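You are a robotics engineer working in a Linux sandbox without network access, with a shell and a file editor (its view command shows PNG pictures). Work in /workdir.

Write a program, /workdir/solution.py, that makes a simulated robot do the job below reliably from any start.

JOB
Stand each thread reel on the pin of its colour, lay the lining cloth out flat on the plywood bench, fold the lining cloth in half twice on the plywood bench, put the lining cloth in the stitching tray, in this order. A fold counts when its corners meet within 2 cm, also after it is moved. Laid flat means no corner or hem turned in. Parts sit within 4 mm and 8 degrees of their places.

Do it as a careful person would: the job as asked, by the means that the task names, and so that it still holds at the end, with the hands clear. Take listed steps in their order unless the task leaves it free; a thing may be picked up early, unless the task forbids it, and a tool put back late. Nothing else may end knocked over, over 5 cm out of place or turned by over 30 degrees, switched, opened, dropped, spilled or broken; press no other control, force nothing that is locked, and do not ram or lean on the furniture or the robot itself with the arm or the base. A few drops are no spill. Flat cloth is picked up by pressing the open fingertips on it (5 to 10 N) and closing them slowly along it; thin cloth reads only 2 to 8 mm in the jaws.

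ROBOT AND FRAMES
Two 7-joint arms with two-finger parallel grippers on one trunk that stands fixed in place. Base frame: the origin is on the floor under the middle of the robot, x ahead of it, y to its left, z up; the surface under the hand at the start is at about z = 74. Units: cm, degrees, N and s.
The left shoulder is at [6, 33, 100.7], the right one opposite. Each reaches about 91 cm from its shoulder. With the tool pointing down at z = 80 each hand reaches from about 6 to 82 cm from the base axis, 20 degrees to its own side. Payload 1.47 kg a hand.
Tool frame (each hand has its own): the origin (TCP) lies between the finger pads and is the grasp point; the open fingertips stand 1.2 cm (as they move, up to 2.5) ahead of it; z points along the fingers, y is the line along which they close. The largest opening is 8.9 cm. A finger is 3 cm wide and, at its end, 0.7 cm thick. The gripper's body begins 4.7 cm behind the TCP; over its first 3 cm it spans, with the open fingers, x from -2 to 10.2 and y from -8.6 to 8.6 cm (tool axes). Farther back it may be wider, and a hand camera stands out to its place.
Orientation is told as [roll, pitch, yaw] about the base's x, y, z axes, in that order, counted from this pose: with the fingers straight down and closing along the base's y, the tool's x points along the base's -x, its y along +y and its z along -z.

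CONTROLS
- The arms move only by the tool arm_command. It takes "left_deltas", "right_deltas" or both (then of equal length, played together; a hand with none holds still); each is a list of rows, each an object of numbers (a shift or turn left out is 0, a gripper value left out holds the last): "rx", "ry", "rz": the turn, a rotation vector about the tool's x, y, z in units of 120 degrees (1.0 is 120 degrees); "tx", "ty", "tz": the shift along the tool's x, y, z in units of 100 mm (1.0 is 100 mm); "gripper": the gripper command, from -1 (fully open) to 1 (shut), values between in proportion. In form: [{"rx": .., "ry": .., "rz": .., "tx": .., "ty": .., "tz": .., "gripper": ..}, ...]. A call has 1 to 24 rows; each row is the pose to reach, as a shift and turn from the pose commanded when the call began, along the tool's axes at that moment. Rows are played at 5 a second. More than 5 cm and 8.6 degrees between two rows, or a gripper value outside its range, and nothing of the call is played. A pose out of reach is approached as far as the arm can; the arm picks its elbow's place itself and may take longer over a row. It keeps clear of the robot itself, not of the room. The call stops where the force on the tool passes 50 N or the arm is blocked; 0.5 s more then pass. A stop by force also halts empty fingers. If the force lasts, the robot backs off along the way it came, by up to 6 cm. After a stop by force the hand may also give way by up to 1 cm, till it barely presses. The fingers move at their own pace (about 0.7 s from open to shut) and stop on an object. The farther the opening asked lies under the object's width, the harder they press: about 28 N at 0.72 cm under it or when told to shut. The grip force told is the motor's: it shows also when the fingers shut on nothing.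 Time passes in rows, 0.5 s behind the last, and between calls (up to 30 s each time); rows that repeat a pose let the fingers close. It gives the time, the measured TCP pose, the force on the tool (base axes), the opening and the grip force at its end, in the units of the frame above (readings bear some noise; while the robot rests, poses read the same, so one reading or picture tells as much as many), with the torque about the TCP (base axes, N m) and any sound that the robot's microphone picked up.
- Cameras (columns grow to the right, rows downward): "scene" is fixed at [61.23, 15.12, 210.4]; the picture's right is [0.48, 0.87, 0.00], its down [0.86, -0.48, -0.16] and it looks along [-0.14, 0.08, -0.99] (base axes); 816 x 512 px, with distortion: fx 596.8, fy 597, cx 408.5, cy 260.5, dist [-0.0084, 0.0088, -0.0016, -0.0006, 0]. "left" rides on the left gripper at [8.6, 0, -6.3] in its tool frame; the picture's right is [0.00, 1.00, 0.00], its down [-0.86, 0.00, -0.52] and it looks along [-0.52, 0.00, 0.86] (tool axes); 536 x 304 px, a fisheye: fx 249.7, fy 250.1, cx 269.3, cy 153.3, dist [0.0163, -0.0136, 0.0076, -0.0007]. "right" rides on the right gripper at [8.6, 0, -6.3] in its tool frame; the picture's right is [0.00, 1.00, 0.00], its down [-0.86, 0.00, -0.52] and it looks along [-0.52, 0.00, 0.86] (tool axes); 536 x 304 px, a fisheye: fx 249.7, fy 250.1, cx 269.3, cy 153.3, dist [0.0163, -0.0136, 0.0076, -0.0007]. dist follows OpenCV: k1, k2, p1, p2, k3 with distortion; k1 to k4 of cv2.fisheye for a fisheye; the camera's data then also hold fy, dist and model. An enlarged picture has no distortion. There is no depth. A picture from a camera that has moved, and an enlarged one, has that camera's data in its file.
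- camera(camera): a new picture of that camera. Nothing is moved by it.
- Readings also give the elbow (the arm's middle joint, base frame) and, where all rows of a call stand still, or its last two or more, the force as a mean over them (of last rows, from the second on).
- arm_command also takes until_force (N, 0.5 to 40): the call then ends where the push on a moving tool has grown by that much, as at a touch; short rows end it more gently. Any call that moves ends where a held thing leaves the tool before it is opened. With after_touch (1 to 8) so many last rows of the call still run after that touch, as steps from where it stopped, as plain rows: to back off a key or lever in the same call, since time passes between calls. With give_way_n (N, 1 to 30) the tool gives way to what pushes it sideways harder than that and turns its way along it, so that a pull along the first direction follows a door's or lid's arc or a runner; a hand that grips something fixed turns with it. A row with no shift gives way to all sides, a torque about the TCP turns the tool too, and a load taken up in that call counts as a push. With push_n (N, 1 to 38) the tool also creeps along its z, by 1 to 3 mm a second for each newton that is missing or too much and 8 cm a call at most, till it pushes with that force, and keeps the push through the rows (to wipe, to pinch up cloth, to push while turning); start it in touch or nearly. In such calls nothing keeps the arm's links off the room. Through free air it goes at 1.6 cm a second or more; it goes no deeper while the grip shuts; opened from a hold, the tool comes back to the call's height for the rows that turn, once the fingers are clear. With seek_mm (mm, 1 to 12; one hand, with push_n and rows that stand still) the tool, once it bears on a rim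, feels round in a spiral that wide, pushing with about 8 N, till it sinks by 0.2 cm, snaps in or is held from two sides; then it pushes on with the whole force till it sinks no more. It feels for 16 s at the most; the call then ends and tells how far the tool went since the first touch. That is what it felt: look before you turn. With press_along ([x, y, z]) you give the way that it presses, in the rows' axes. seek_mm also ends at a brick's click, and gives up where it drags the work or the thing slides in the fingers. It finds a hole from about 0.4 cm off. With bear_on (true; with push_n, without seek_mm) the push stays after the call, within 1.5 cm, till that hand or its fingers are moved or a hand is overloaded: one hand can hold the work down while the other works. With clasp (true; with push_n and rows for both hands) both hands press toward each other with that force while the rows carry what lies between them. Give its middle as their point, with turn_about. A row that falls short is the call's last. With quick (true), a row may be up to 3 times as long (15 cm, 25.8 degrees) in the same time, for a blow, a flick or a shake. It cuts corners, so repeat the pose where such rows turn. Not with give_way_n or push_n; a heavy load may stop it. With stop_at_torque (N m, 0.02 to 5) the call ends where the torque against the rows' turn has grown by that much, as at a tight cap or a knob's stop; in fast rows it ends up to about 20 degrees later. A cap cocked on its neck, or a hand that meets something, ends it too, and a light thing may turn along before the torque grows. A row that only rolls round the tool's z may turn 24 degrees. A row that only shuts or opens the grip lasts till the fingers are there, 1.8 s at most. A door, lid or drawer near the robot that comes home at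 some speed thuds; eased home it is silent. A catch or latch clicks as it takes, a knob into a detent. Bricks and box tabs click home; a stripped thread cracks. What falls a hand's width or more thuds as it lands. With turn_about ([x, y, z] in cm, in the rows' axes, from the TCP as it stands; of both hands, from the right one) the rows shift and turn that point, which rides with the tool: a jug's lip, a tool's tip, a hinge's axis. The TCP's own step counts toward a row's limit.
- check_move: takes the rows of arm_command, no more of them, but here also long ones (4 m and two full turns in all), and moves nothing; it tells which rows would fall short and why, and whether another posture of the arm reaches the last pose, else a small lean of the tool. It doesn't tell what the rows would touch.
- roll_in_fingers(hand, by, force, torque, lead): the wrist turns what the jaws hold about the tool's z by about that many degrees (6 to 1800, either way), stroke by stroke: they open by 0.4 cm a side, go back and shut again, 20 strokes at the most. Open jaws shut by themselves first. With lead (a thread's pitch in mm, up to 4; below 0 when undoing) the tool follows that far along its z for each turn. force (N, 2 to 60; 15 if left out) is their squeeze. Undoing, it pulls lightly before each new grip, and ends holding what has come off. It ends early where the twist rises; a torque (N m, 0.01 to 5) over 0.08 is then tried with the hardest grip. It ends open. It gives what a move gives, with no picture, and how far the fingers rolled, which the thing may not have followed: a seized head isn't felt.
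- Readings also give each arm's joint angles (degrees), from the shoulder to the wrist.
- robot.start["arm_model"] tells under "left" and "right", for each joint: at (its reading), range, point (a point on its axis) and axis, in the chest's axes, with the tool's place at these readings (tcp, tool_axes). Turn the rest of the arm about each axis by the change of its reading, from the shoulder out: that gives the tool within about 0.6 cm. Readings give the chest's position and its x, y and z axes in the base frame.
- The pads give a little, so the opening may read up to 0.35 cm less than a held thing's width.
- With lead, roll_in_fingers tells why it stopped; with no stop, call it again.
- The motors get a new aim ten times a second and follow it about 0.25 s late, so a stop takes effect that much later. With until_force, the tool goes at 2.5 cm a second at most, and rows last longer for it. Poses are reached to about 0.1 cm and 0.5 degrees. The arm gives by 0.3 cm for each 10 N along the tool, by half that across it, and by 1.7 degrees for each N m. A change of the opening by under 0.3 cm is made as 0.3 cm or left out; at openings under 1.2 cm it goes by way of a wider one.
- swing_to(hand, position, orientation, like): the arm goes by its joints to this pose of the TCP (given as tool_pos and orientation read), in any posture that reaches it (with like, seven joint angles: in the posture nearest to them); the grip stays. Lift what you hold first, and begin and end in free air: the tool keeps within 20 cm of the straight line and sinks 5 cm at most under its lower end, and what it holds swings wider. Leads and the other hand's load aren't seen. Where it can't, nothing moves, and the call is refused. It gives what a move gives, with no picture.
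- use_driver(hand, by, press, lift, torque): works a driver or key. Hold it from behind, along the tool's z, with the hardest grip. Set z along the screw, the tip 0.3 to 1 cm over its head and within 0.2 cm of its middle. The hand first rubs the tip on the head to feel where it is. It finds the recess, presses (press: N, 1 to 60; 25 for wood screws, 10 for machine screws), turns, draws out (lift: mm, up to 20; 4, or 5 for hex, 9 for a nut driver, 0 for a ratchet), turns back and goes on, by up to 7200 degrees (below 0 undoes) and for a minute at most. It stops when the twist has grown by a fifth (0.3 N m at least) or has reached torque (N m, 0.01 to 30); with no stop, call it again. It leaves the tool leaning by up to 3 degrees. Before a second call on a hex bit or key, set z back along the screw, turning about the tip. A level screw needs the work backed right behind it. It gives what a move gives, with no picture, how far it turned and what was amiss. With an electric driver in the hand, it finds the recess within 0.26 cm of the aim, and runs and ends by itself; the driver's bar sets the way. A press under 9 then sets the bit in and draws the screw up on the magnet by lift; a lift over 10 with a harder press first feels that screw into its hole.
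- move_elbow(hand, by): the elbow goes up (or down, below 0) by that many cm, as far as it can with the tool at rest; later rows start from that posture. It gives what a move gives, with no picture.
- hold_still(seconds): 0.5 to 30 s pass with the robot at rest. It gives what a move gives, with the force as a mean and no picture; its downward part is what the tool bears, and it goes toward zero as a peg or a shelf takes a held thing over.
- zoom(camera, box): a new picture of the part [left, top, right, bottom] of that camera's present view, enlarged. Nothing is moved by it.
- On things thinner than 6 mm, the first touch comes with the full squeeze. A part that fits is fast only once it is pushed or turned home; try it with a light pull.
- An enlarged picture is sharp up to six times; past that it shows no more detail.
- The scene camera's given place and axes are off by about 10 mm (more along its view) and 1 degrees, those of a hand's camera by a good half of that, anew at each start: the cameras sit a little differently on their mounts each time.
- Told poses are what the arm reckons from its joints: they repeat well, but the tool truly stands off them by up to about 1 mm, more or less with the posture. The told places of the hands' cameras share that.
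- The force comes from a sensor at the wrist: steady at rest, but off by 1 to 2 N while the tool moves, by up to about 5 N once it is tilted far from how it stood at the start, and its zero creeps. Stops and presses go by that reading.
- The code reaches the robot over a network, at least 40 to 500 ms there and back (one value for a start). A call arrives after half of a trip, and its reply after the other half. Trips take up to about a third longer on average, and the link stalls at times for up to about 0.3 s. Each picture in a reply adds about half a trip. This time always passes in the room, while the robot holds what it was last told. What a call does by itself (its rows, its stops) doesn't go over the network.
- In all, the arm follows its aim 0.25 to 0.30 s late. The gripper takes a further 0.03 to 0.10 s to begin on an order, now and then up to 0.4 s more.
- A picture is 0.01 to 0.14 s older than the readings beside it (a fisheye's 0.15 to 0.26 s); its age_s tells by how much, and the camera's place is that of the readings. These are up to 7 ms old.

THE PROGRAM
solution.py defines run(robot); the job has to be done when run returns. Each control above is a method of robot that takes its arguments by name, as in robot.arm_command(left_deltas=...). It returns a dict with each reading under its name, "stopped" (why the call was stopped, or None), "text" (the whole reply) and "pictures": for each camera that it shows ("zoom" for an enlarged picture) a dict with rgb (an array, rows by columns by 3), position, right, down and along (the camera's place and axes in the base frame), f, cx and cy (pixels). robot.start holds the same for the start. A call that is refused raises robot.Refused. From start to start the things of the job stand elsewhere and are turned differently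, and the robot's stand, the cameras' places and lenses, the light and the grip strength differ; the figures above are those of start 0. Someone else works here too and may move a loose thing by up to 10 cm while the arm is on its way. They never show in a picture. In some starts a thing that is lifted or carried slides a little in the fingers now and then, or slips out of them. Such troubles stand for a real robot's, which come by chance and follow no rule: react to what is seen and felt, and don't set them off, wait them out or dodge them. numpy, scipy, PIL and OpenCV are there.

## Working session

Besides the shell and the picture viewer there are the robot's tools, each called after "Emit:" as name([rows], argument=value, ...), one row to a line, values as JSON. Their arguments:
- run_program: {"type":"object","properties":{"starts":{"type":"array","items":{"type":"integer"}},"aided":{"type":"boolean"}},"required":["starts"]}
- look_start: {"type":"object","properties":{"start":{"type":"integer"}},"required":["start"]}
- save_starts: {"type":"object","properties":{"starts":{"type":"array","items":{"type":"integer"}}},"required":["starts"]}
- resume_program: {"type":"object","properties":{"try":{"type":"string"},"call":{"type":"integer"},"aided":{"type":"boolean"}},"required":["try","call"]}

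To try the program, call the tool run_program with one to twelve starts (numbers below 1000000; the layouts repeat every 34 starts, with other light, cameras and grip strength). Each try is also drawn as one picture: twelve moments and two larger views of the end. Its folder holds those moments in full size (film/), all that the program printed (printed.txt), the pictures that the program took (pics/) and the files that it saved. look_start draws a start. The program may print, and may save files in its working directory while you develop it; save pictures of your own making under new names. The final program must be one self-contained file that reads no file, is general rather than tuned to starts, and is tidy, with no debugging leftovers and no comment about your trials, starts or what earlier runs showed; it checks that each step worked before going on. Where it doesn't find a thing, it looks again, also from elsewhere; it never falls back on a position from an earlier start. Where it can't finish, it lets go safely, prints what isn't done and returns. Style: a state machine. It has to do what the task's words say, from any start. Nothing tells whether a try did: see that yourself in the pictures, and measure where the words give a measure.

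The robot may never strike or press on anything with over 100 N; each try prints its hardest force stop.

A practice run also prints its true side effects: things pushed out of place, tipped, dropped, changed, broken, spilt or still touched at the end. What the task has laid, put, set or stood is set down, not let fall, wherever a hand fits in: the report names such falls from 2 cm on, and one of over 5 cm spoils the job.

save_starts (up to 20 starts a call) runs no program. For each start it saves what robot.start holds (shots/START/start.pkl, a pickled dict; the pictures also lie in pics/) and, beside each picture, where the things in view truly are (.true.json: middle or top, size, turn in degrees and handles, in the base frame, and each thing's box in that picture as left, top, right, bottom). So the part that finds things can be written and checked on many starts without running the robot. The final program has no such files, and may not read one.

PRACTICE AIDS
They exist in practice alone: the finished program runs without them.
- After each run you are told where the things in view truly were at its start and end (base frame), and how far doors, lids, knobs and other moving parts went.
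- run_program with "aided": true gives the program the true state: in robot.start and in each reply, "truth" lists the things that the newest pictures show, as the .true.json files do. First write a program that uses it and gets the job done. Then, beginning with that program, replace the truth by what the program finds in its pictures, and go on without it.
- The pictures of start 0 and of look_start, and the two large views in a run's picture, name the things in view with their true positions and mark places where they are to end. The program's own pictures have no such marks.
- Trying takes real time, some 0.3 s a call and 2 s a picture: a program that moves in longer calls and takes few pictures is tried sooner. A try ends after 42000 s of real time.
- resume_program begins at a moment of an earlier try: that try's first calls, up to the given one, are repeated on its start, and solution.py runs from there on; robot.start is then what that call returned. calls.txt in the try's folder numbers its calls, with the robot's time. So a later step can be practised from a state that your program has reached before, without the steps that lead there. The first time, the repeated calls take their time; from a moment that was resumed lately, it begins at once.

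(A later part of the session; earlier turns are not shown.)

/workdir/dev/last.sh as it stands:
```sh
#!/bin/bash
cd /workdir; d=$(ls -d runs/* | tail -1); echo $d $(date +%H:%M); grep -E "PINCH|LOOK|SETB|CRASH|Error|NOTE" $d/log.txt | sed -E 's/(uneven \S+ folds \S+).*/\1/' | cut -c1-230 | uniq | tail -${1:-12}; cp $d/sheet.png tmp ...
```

View /workdir/tmp/a.png

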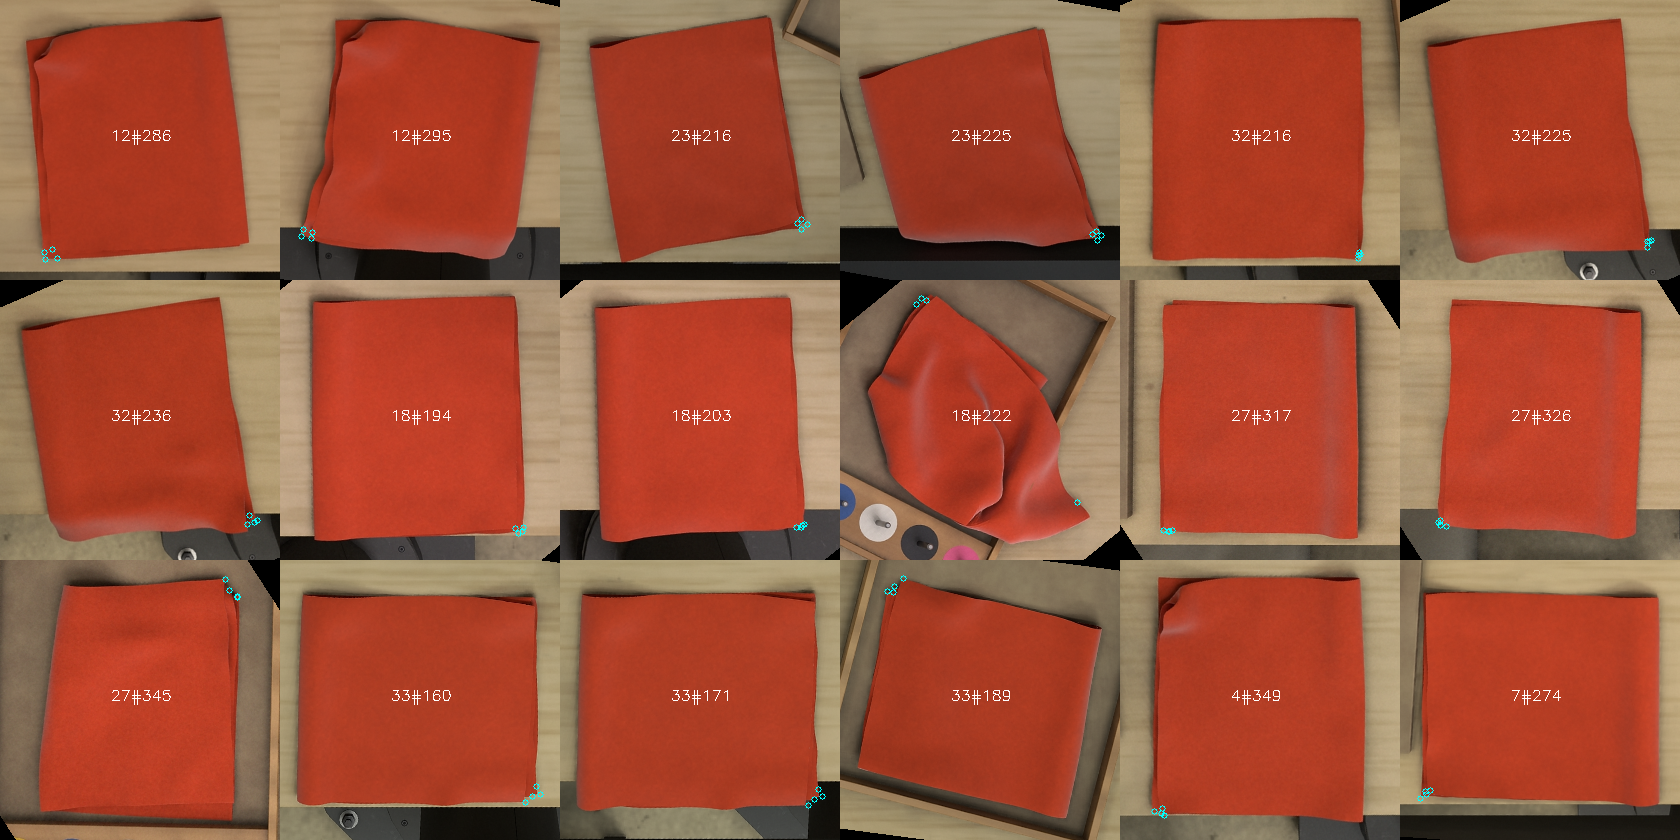

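```bash
cd /workdir; for s in 18 27 33; do echo == $s; sed -n '/STATE put_in_tray/,/LOOK/p' runs/089_start$s/log.txt | sed -E 's/ real [0-9]+ cpu [0-9]+//; s/ F\[.*T\[[^]]*\]//' | sed -n '/PINCH/,$p' | tr '\n' ' ' | sed 's/  #/\n#/g' | cut -c1-260 | head -12; done; for s in 32 28 4; do echo == $s; grep -B8 -A3 -h "stopped in row" runs/089_start$s/log.txt | sed -E 's/ real [0-9]+ cpu [0-9]+//' | grep -v "^      C" | cut -c1-250 | head -14; done
```

```text
== 18
  PINCH right spot [27.09 -2.89] in 4 ridge True open 4.228616793536588 F 6.0 h94 lean [  1. -16.] -> w 0.4 
#209 [495.8s] arm_c  R [27.04 -2.13 78.73] h94 l[  1. -16.] w0.29       C 27.2,-5.5,76.2 27.1,-4.3,79.8 27.2,-4.0,79.9 23.1,-5.7,73.6 0.25 79.9 
#210 [497.1s] arm_c  R [27.5  -1.07 81.85] h103 l[  6. -25.] w0.29       C 28.2,-4.7,79.9 27.9,-3.0,83.3 27.9,-2.7,83.3 23.1,-5.8,73.6 0.25 83.3 
#211 [500.5s] arm_c  R [ 34.72   7.03 108.24] h124 l[ 26. -38.] w0.29       C 37.0,3.5,107.7 35.4,5.8,110.3 35.3,6.2,110.2 19.8,6.3,77.1 0.12 110.3 
#212 [504.2s] swing  R [ 42.83 -41.25 111.93] h-72 l[-19.  58.] w0.29 dq 103 off 2.5 
#213 [506.4s] swing  R [ 42.89 -41.28 107.9 ] h-72 l[-19.  58.] w0.29 dq 67 off 3.4   TRAIL hands 1 dir 13 run 31 right [ 72.84 -32.07  75.91] h-117 l[ 7. 14.] hung h-72 l[-19.  58.] 
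#214 [508.7s] arm_c  R [ 42.79 -41.18 102.98] h-72 l[-19.  58.] w0.29       C 41.7,-37.5,103.5 42.6,-40.4,105.3 42.5,-40.5,105.2 50.8,-49.7,74.1 0.11 105.3 
#215 [514.3s] arm_c  R [ 69.74 -32.05  81.86] h-113 l[ 6. 17.] w0.29       C 71.0,-29.2,79.6 70.7,-30.1,82.9 70.5,-30.1,82.9 51.8,-49.6,74.1 0.28 82.9 
#216 [515.3s] arm_c  R [ 70.49 -31.66  81.05] h-117 l[ 7. 14.] w0.29       C 71.9,-29.0,78.7 71.6,-29.7,82.0 71.3,-29.7,82.0 52.1,-49.7,74.1 0.28 82.0 
#217 [517.4s] arm_c {'until_force': 15.0} R [ 72.52 -32.72  78.23] h-117 l[ 7. 14.] w0.29       C 73.9,-30.1,75.8 73.7,-30.7,79.2 73.4,-30.7,79.1 52.3,-49.7,74.1 0.28 79.2 
#218 [519.7s] arm_c  R [ 72.59 -32.65  78.33] h-117 l[ 7. 14.] w3.0       C 75.4,-30.6,75.0 75.0,-31.0,78.7 74.9,-31.3,78.9 52.3,-49.7,74.1 0.29 79.1 
#219 [523.6s] arm_c  R [ 56.56 -31.26  91.06] h-117 l[ 7. 14.] w3.0       C 75.6,-30.8,74.7 76.3,-31.4,77.4 76.1,-31.9,77.8 52.3,-49.7,74.1 0.3 79.1 STATE look_at_cloth 
== 27
  PINCH right spot [27.43 17.25] in -3 ridge True open 4.228616793536588 F 6.0 h87 lean [ 1. 16.] -> w 0.48 
#333 [846.4s] arm_c  R [27.4  16.45 78.79] h87 l[ 1. 16.] w0.32       C 27.5,19.3,77.7 27.5,18.3,77.9 27.6,18.7,79.9 27.5,19.2,77.7 0.23 79.9 
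#334 [847.9s] arm_c  R [27.97 15.38 81.86] h78 l[ 5. 24.] w0.32       C 28.6,18.3,81.2 28.3,17.3,81.2 28.5,17.3,83.3 28.5,18.2,81.3 0.23 83.3 
#335 [851.6s] arm_c  R [ 35.18   7.43 108.46] h57 l[25. 38.] w0.32       C 36.9,10.0,109.0 36.2,9.1,108.6 36.0,8.5,110.5 36.8,9.9,109.0 0.08 110.5 
#336 [854.1s] swing  R [ 47.86  -6.28 103.55] h-44 l[  6. -12.] w0.32 dq 70 off 6.0 
#337 [856.8s] swing  R [ 40.26 -10.59 108.49] h-136 l[-34. -36.] w0.32 dq 69 off 0.2   TRAIL hands 1 dir -41 run 32 right [ 62.94 -32.77  76.09] h-91 l[-15. -16.] hung h-136 l[-39. -39.] 
#338 [859.5s] arm_c  R [ 40.36 -10.48 103.37] h-136 l[-39. -39.] w0.32       C 38.1,-12.7,104.5 39.2,-11.7,103.6 39.9,-10.9,105.5 38.2,-12.7,104.4 0.07 105.5 
#339 [865.0s] arm_c  R [ 61.27 -32.04  81.16] h-91 l[-15. -16.] w0.32       C 60.8,-35.2,80.1 61.0,-33.5,80.3 61.5,-34.0,82.4 60.9,-35.0,80.1 0.23 82.4 
#340 [867.4s] arm_c {'until_force': 15.0} R [ 63.47 -32.18  78.31] h-91 l[-15. -16.] w0.32       C 63.0,-35.3,77.2 63.2,-33.6,77.5 63.7,-34.1,79.5 63.1,-35.1,77.3 0.23 79.5 
#341 [870.5s] arm_c  R [ 63.93 -32.11  78.76] h-91 l[-16. -16.] w2.96       C 64.8,-35.3,75.6 64.7,-33.9,77.0 64.7,-33.9,78.6 64.9,-35.1,74.7 0.25 78.6 
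#342 [874.3s] arm_c  R [ 50.96 -34.13  90.91] h-91 l[-15. -16.] w2.96       C 65.0,-35.4,74.8 65.6,-34.6,74.7 66.6,-34.2,75.3 64.9,-35.4,74.7 0.25 77.3 STATE look_at_cloth 
#343 [877.5s] swing  R [ 20.98 -58.99 100.97] h-45 l[0. 0.] w2.96 dq 110 off 2.1 
== 33
  PINCH right spot [26.74  9.53] in 1 ridge True open 4.228616793536588 F 6.0 h91 lean [-0.  0.] -> w 0.32 
#178 [428.1s] arm_c  R [26.68  9.66 78.31] h91 l[-0.  0.] w0.32       C 26.6,7.1,77.3 26.6,7.0,77.4 26.7,7.6,77.5 26.5,8.4,79.6 0.24 79.6 
#179 [429.5s] arm_c  R [27.36 10.59 81.66] h100 l[ 1. -9.] w0.32       C 27.7,7.9,81.1 27.8,7.9,81.2 27.7,8.5,81.2 27.4,9.6,83.1 0.22 83.1 
#180 [433.0s] arm_c  R [ 33.44  19.23 108.49] h121 l[ 24. -10.] w0.32       C 34.9,16.8,108.4 34.9,16.8,108.6 34.6,17.4,108.5 33.3,18.4,110.0 0.1 110.0 
#181 [435.9s] swing  R [ 35.14 -35.74 108.37] h-59 l[-23.  39.] w0.32 dq 88 off 0.8   TRAIL hands 1 dir 35 run 32 right [ 60.12 -15.95  75.68] h-104 l[-15.   4.] hung h-59 l[-23.  39.] 
#182 [438.3s] arm_c  R [ 35.22 -35.6  103.33] h-60 l[-23.  39.] w0.32       C 34.0,-33.5,104.4 34.0,-33.5,104.6 34.2,-33.9,104.2 35.2,-35.3,105.1 0.1 105.1 
#183 [443.6s] arm_c  R [ 58.52 -15.49  80.79] h-104 l[-15.   4.] w0.32       C 58.8,-13.2,80.0 58.8,-13.0,80.1 58.7,-13.4,80.1 59.2,-14.2,81.9 0.23 81.9 
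#184 [445.9s] arm_c {'until_force': 15.0} R [ 60.64 -16.13  78.08] h-104 l[-15.   4.] w0.32       C 61.0,-13.8,77.3 61.0,-13.7,77.3 60.9,-14.0,77.4 61.3,-14.8,79.2 0.24 79.2 
#185 [448.9s] arm_c  R [ 61.06 -16.1   78.39] h-105 l[-14.   4.] w2.97       C 62.1,-13.8,76.0 61.9,-13.2,75.9 61.8,-13.8,76.0 62.6,-14.7,77.7 0.25 77.7 
#186 [452.5s] arm_c  R [ 48.14 -19.72  91.03] h-104 l[-15.   4.] w2.97       C 62.6,-13.9,75.0 62.2,-13.2,75.0 62.1,-13.8,75.1 63.4,-14.7,74.7 0.25 77.7 STATE look_at_cloth 
#187 [455.9s] swing  R [ 20.97 -58.99 100.92] h-45 l[0. 0.] w2.97 dq 129 off 1.7 
#188 camera scene 
== 32
  #31 [60.3s] arm_c  L [37.48 32.91 76.61] h65 l[ 0. -0.] w0.18 F[-0.2 -0.1  0.4] T[-0.01  0.03  0.  ] R [41.33 14.04 76.64] h-47 l[-0.  0.] w0.18 F[-1.  -0.2 -0.1] T[ 0.12  0.03 -0.  ]
  PINCH right spot [41.35 14.06] in 43 ridge False open 5.5 F 10.0 h-47 lean [ 0. -0.] -> w 0.18
  PINCH left spot [37.42 32.95] in -25 ridge False open 5.5 F 10.0 h65 lean [0. 0.] -> w 0.18
  #32 [64.3s] arm_c  L [ 54.25  41.01 124.46] h90 l[6. 1.] w0.18 F[ 0.2 -0.4  0.2] T[0.03 0.06 0.03] R [ 53.3   17.93 124.87] h-90 l[29. 31.] w0.18 F[ 0.3  0.4 -0.1] T[-0.07  0.06 -0.02]
  #33 [66.6s] arm_c {'until_force': 2.5} L [ 54.27  43.86 124.57] h90 l[6. 1.] w0.18 F[-0.1 -1.3  0. ] T[-0.    0.05  0.03] R [ 53.22  15.04 124.93] h-90 l[29. 31.] w0.18 F[-0.3  0.9 -0.2] T[ 0.02  0.   -0.03]
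        stopped in row 2 (right hand): the force on the tool changed by as much as was asked; the commanded pose now lies on the row's line, as far along as the tool got
STATE lay_cloth
  TRAIL hands 2 dir 180 run 50 right [31.   17.06 76.5 ] h-90 l[0. 0.] hung h-90 l[75. 50.] left [31.   43.94 76.8 ] h90 l[-13.  -6.] hung h90 l[47.  3.]
--
  PINCH right spot [32.53 14.98] in -14 ridge False open 5.5 F 10.0 h-104 lean [-0. -0.] -> w 0.18
  PINCH left spot [32.78 44.55] in 0 ridge False open 5.5 F 10.0 h90 lean [0. 0.] -> w 0.18
  #51 [116.9s] arm_c  L [ 53.57  43.93 124.6 ] h90 l[24.  5.] w0.18 F[ 0.4 -1.  -0.2] T[0.07 0.12 0.01] R [ 53.61  15.37 124.87] h-90 l[25. 26.] w0.18 F[-0.3  0.2 -0.3] T[0.03 0.02 0.03]
  #52 [118.1s] move_ {'by': 12.0} L [ 53.59  43.96 124.59] h90 l[24.  5.] w0.18 F[ 0.6 -1.1  0.7] T[ 0.15  0.12 -0.01]
        left hand out of reach, approached as far as the arm can: row 1
== 28
  #22 camera left
  #23 [37.9s] arm_c {'until_force': 8} L [37.1  31.08 79.58] h116 l[-7. 13.] w4.77 F[ 0.  -0.4 -0.3] T[-0.04  0.05  0.  ]
  #24 [40.0s] arm_c  L [37.04 31.06 91.02] h116 l[-7. 13.] w2.91 F[ 0.  -0.1 -0.5] T[-0.    0.01 -0.01]
  TRUTH [(31.4, 54.4, 76.8, 0), (39.3, 52.7, 76.8, 0), (41.7, 43.9, 77.7, 0), (47.8, 43.1, 77.7, 0), (37.1, 30.9, 88.3, 2)]
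STATE set_reel_down black left 15 [52.  54.  79.6]
  #25 [43.6s] swing  L [52.   54.07 91.  ] h24 l[14.  6.] w2.85 F[-0.3  0.1 -0.3] T[-0.04  0.04 -0.01] dq 134 off 5.9
  #26 [44.9s] arm_c  L [51.91 53.88 82.08] h25 l[13.  6.] w2.85 F[-0.4  0.1 -0.4] T[-0.03  0.05 -0.01]
  #27 [47.4s] arm_c {'until_force': 3} L [52.03 54.03 79.63] h25 l[14.  6.] w2.85 F[0.2 0.2 0.6] T[0.   0.02 0.  ]
        stopped in row 9 (left hand): the force on the tool changed by as much as was asked; the commanded pose now lies on the row's line, as far along as the tool got
  #28 [49.5s] arm_c  L [51.97 54.   90.95] h24 l[14.  6.] w4.77 F[-0.2  0.1 -0.1] T[-0.02  0.01  0.01]
  #29 camera left
  TRUTH [(31.4, 54.4, 76.8, 0), (39.3, 52.7, 76.8, 0), (41.7, 43.9, 77.7, 0), (47.8, 43.1, 77.7, 0), (51.9, 54.0, 76.8, 0)]
--
  PINCH right spot [42.74  8.4 ] in 43 ridge False open 5.5 F 10.0 h-47 lean [ 0. -0.] -> w 0.19
== 4
  #24 camera left
  #25 [38.8s] arm_c {'until_force': 8} L [42.67 25.82 79.56] h79 l[ 0. -0.] w4.8 F[-0.2 -0.2  0.1] T[-0.03  0.03 -0.02]
  #26 [40.9s] arm_c  L [42.52 25.71 91.06] h79 l[-0.  0.] w3.01 F[-0.2 -0.1 -0.2] T[-0.02  0.01 -0.  ]
  TRUTH [(37.7, 42.6, 77.7, 0), (55.8, 32.0, 76.8, 0), (46.5, 45.0, 77.7, 0), (52.6, 45.4, 77.7, 0), (42.5, 25.6, 88.3, 1)]
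STATE set_reel_down black left 0 [52.  55.  79.6]
  #27 [43.5s] swing  L [52.   55.05 90.98] h26 l[ 0. -0.] w3.01 F[-0.3 -0.2 -0.3] T[0.01 0.05 0.  ] dq 90 off 4.5
  #28 [44.7s] arm_c  L [51.98 54.99 82.16] h25 l[-0. -0.] w3.01 F[ 0.2 -0.1  0.2] T[ 0.02 -0.01 -0.  ]
  #29 [47.1s] arm_c {'until_force': 3} L [51.96 55.   79.57] h26 l[-0. -0.] w3.01 F[-0.1 -0.2  0.5] T[ 0.01  0.   -0.  ]
        stopped in row 9 (left hand): the force on the tool changed by as much as was asked; the commanded pose now lies on the row's line, as far along as the tool got
  #30 [49.3s] arm_c  L [51.99 54.89 91.07] h26 l[-0. -0.] w4.8 F[-0.2  0.1  0. ] T[-0.02  0.01  0.  ]
  #31 camera left
  TRUTH [(37.7, 42.6, 77.7, 0), (55.8, 32.0, 76.8, 0), (46.5, 45.0, 77.7, 0), (52.6, 45.4, 77.7, 0), (51.8, 55.0, 76.8, 0)]
--
  #39 [59.8s] arm_c {'until_force': 8} L [61.41 30.55 79.58] h-2 l[ 0. -0.] w4.8 F[-0.1 -0.1  0.1] T[ 0.01  0.01 -0.01]
```

```bash
cd /workdir; for s in 32 28 4; do echo == $s; grep -B7 -A2 -h -E "stopped in row.*(50 N|force on the tool passed|passed)" runs/089_start$s/log.txt | sed -E 's/ real [0-9]+ cpu [0-9]+//' | grep -v "^      C" | cut -c1-250 | head -9; done; grep -h SETBACK runs/089_start*/log.txt | cut -c1-200; cat exp/wlib.py | head -30
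```

```text
== 32
  #363 [913.9s] arm_c {'until_force': 15.0} L [32.43 43.25 78.14] h48 l[0. 0.] w0.0 F[-0.9  0.   0.9] T[-0.1   0.09  0.01]
  #364 [915.4s] arm_c  L [32.36 43.3  76.56] h48 l[0. 0.] w0.0 F[-0.4  0.5  2.5] T[-0.15  0.06  0.01]
  #365 [916.4s] arm_c  L [32.4  43.32 76.54] h48 l[0. 0.] w0.0 F[1.5 0.2 8.2] T[-0.29 -0.12 -0.  ]
  #366 [919.0s] arm_c  L [30.13 42.54 76.58] h48 l[-0.  0.] w0.0 F[-0.4  0.4  1.5] T[-0.09  0.04  0.02]
        stopped in row 9 (left hand): the force on the tool passed its limit at 83 N (the readings are from after the stop); the commanded pose is now the measured one
SETBACK stopped in row 9 (left hand): the force on the tool passed its limit at 83 N (the readings are from after the stop); the commanded pose is now the measured one
STATE recover_cloth
  #367 [921.0s] arm_c  L [30.23 42.57 76.53] h48 l[0. 0.] w5.48 F[-0.8  0.4  0.8] T[-0.14  0.04  0.01] R [ 20.99 -58.95 101.06] h-45 l[-0. -0.] w5.48 F[-0.4  1.1  0.1] T[-0.04  0.16 -0.01]
== 28
  #347 [803.5s] arm_c {'until_force': 15.0} L [28.18 31.28 78.55] h44 l[-11. -11.] w0.0 F[-0.2 -0.5  0.1] T[0.03 0.08 0.  ]
  #348 [804.8s] arm_c  L [28.15 31.35 76.85] h44 l[-11. -11.] w0.0 F[-0.8  0.   0.6] T[-0.1   0.16  0.02]
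  #349 [805.7s] arm_c  L [28.23 31.38 76.85] h45 l[-11. -11.] w0.0 F[0.2 1.7 0.2] T[-0.12 -0.11  0.01]
  #350 [808.0s] arm_c  L [25.92 30.82 76.89] h45 l[-11. -11.] w0.0 F[-0.6  0.2  1.3] T[-0.08  0.09  0.01]
        stopped in row 9 (left hand): the force on the tool passed its limit at 64 N (the readings are from after the stop); the commanded pose is now the measured one
SETBACK stopped in row 9 (left hand): the force on the tool passed its limit at 64 N (the readings are from after the stop); the commanded pose is now the measured one
STATE recover_cloth
  #351 [810.3s] arm_c  L [25.97 30.82 76.84] h44 l[-11. -11.] w5.5 F[-0.4 -0.1  0.2] T[-0.04  0.04  0.01] R [ 20.99 -58.97 101.  ] h-45 l[-0.  0.] w5.5 F[ 0.5  0.6 -0.2] T[-0.11  0.    0.  ]
== 4
  #463 [1039.3s] arm_c {'until_force': 15.0} L [29.65 37.75 78.08] h90 l[ 0. -7.] w5.44 F[-0.3 -0.4  0.4] T[-0.04  0.08  0.  ] R [31.33  0.92 78.  ] h-83 l[ 0. -0.] w5.44 F[ 0.2 -0.3  0.5] T[-0.03 -0.05  0.02]
  #464 [1040.5s] arm_c  L [29.86 37.81 76.41] h90 l[-0. -7.] w5.47 F[-0.1 -0.4  4.9] T[-0.18  0.11  0.01] R [31.49  0.98 76.32] h-83 l[-0.  0.] w5.5 F[ 0.4 -1.3  5.3] T[0.15 0.06 0.05]
  #465 [1041.3s] arm_c  L [29.91 37.8  76.38] h90 l[ 0. -7.] w5.57 F[-1.6 -0.5  9.3] T[-0.08  0.1   0.02] R [31.55  1.04 76.27] h-83 l[0. 0.] w5.57 F[ 1.5 -1.4  7.7] T[0.17 0.08 0.05]
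  #466 [1043.8s] arm_c  L [31.23 37.94 76.74] h90 l[-0. -7.] w1.47 F[-0.8 -0.3  3.1] T[-0.08  0.13 -0.  ] R [32.8   1.37 76.64] h-83 l[-0.  0.] w1.44 F[-0.6 -0.7  2.9] T[-0.02 -0.02  0.03]
        stopped in row 10 (left hand): the force on the tool passed its limit at 50 N (the readings are from after the stop); the commanded pose is now the measured one
  #467 [1046.0s] arm_c  L [31.29 37.97 77.03] h90 l[-0. -7.] w0.19 F[-0.2 -0.4  0.4] T[-0.04  0.07  0.  ] R [32.83  1.42 76.94] h-83 l[-0. -0.] w0.19 F[ 0.3 -0.2  0.5] T[-0.04 -0.05  0.02]
SETBACK stopped in row 6 (left hand): the held thing left the tool; the commanded pose is now the measured one
SETBACK stopped in row 3 (right hand): the held thing left the tool; the commanded pose is now the measured one
SETBACK stopped in row 5 (right hand): the held thing left the tool; the commanded pose is now the measured one
SETBACK stopped in row 4 (right hand): the held thing left the tool; the commanded pose is now the measured one
SETBACK stopped in row 1 (right hand): the held thing left the tool; the commanded pose is now the measured one
SETBACK stopped in row 9 (left hand): the force on the tool passed its limit at 64 N (the readings are from after the stop); the commanded pose is now the measured one
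SETBACK stopped in row 9 (left hand): the force on the tool passed its limit at 83 N (the readings are from after the stop); the commanded pose is now the measured one

from PIL import Image
_shots=[]
def _add(r,tag):
    s=min(400/r.shape[1],300/r.shape[0]); im=np.zeros((300,400,3),np.uint8); r=cv2.resize(r,None,fx=s,fy=s,interpolation=cv2.INTER_AREA)[:300,:400]; im[:r.shape[0],:r.shape[1]]=r
    cv2.putText(im,tag,(4,16),0,.5,(255,255,0),1); _shots.append(im); sheet()
def snap(j,hand,tag='',box=(148,110,388,290)):
    r=j.body.call('zoom',camera=hand,box=list(box))['pictures']['zoom']['rgb']; _add(np.clip(255*(r/255.)**.8,0,255).astype(np.uint8),tag)
def snap_at(j,hand,point,tag='',half=60):
    v=j.place.view(hand,j.body.call('camera',camera=hand)['pictures'][hand]); c=v.pixels(np.array(point,float),anywhere=True); c=np.clip(c,[half*4/3,half],[535-half*4/3,303-half])
    snap(j,hand,tag,[int(x) for x in(c[0]-half*4/3,c[1]-half,c[0]+half*4/3,c[1]+half)])
def snap_scene(j,tag=''):
    c=j.cloth.rim; _add(j.place.look_closer(at(c[::5,None]+4*spokes(8),74.)).picture['rgb'],tag)
def sheet(n=4):
    s=_shots+[0*_shots[0]]*(-len(_shots)%n)
    Image.fromarray(np.vstack([np.hstack(s[k:k+n]) for k in range(0,len(s),n)])).save('sheet.png')
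def CT(j): return np.array(cloth_truth(j.body)['own_corners'])
def note(j,tag):
    C=CT(j); log('NOTE',tag,f'S {length(C[:,None]-C).max():.1f}',' '.join(','.join(f'{v:.1f}' for v in c) for c in C),cloth_truth(j.body)['top_z'],[j.body.opening(h) for h in HANDS])
def scooping(turn,spot,z,opening):
    """the lower finger's tip at a spot"""
    y=turn.axes[:,1]; y=y*np.sign(y[2])
    return turn.touching(at(spot+opening/2*y[:2],z),opening)
def goto(j,hand,poses,opening=6.):
    r=j.body.best_route(hand,[(k,p if isinstance(p,list) else [p]) for k,p in enumerate(poses)],opening,j.place.blocks()); j.body.travel(r,j.place.overall(80.)); return r
def ruck(j,hand,spot,sweep,op,to,force):
    b=j.body; pinch=Pinch(spot,sweep,op,force,most_tilt=7)
    R=j.cloth_routes({hand:j.pinch_options(hand,[pinch],way(0.),lambda p,t:[(0.,[])])}); j.approach(R); turn=R[0].note[1]
    aims,heights=j.press({hand:R[0].note},{hand:op}); z=heights[hand]
    steps=[(o,z) for o in(op,*np.linspace(op,to,round(1.5+1.6*(op-to))),to)]+[(to+.4,z+.8),(to+1.,z+2.),(to+1.5,z+4.),(to+1.5,z+7.),(to+1.5,z+10)]
```

```bash
cd /workdir; ls; wc -l src/*; cat build.sh
```

```text
__pycache__
build.sh
dev
exp
joints.jsonl
log.txt
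old
pics
runs
shots
solution.py
src
start0
tmp
    72 src/a_head.py
   224 src/b_arm.py
   286 src/c_body.py
   143 src/d_view.py
   232 src/e_find.py
   126 src/e_outline.py
   258 src/f_world.py
   384 src/g_reels.py
   755 src/h_cloth.py
    59 src/z_main.py
  2539 total
#!/bin/bash
cd /workdir; cat src/*.py "$@" > solution.py; python -c "import ast;ast.parse(open('/workdir/solution.py').read())"
```

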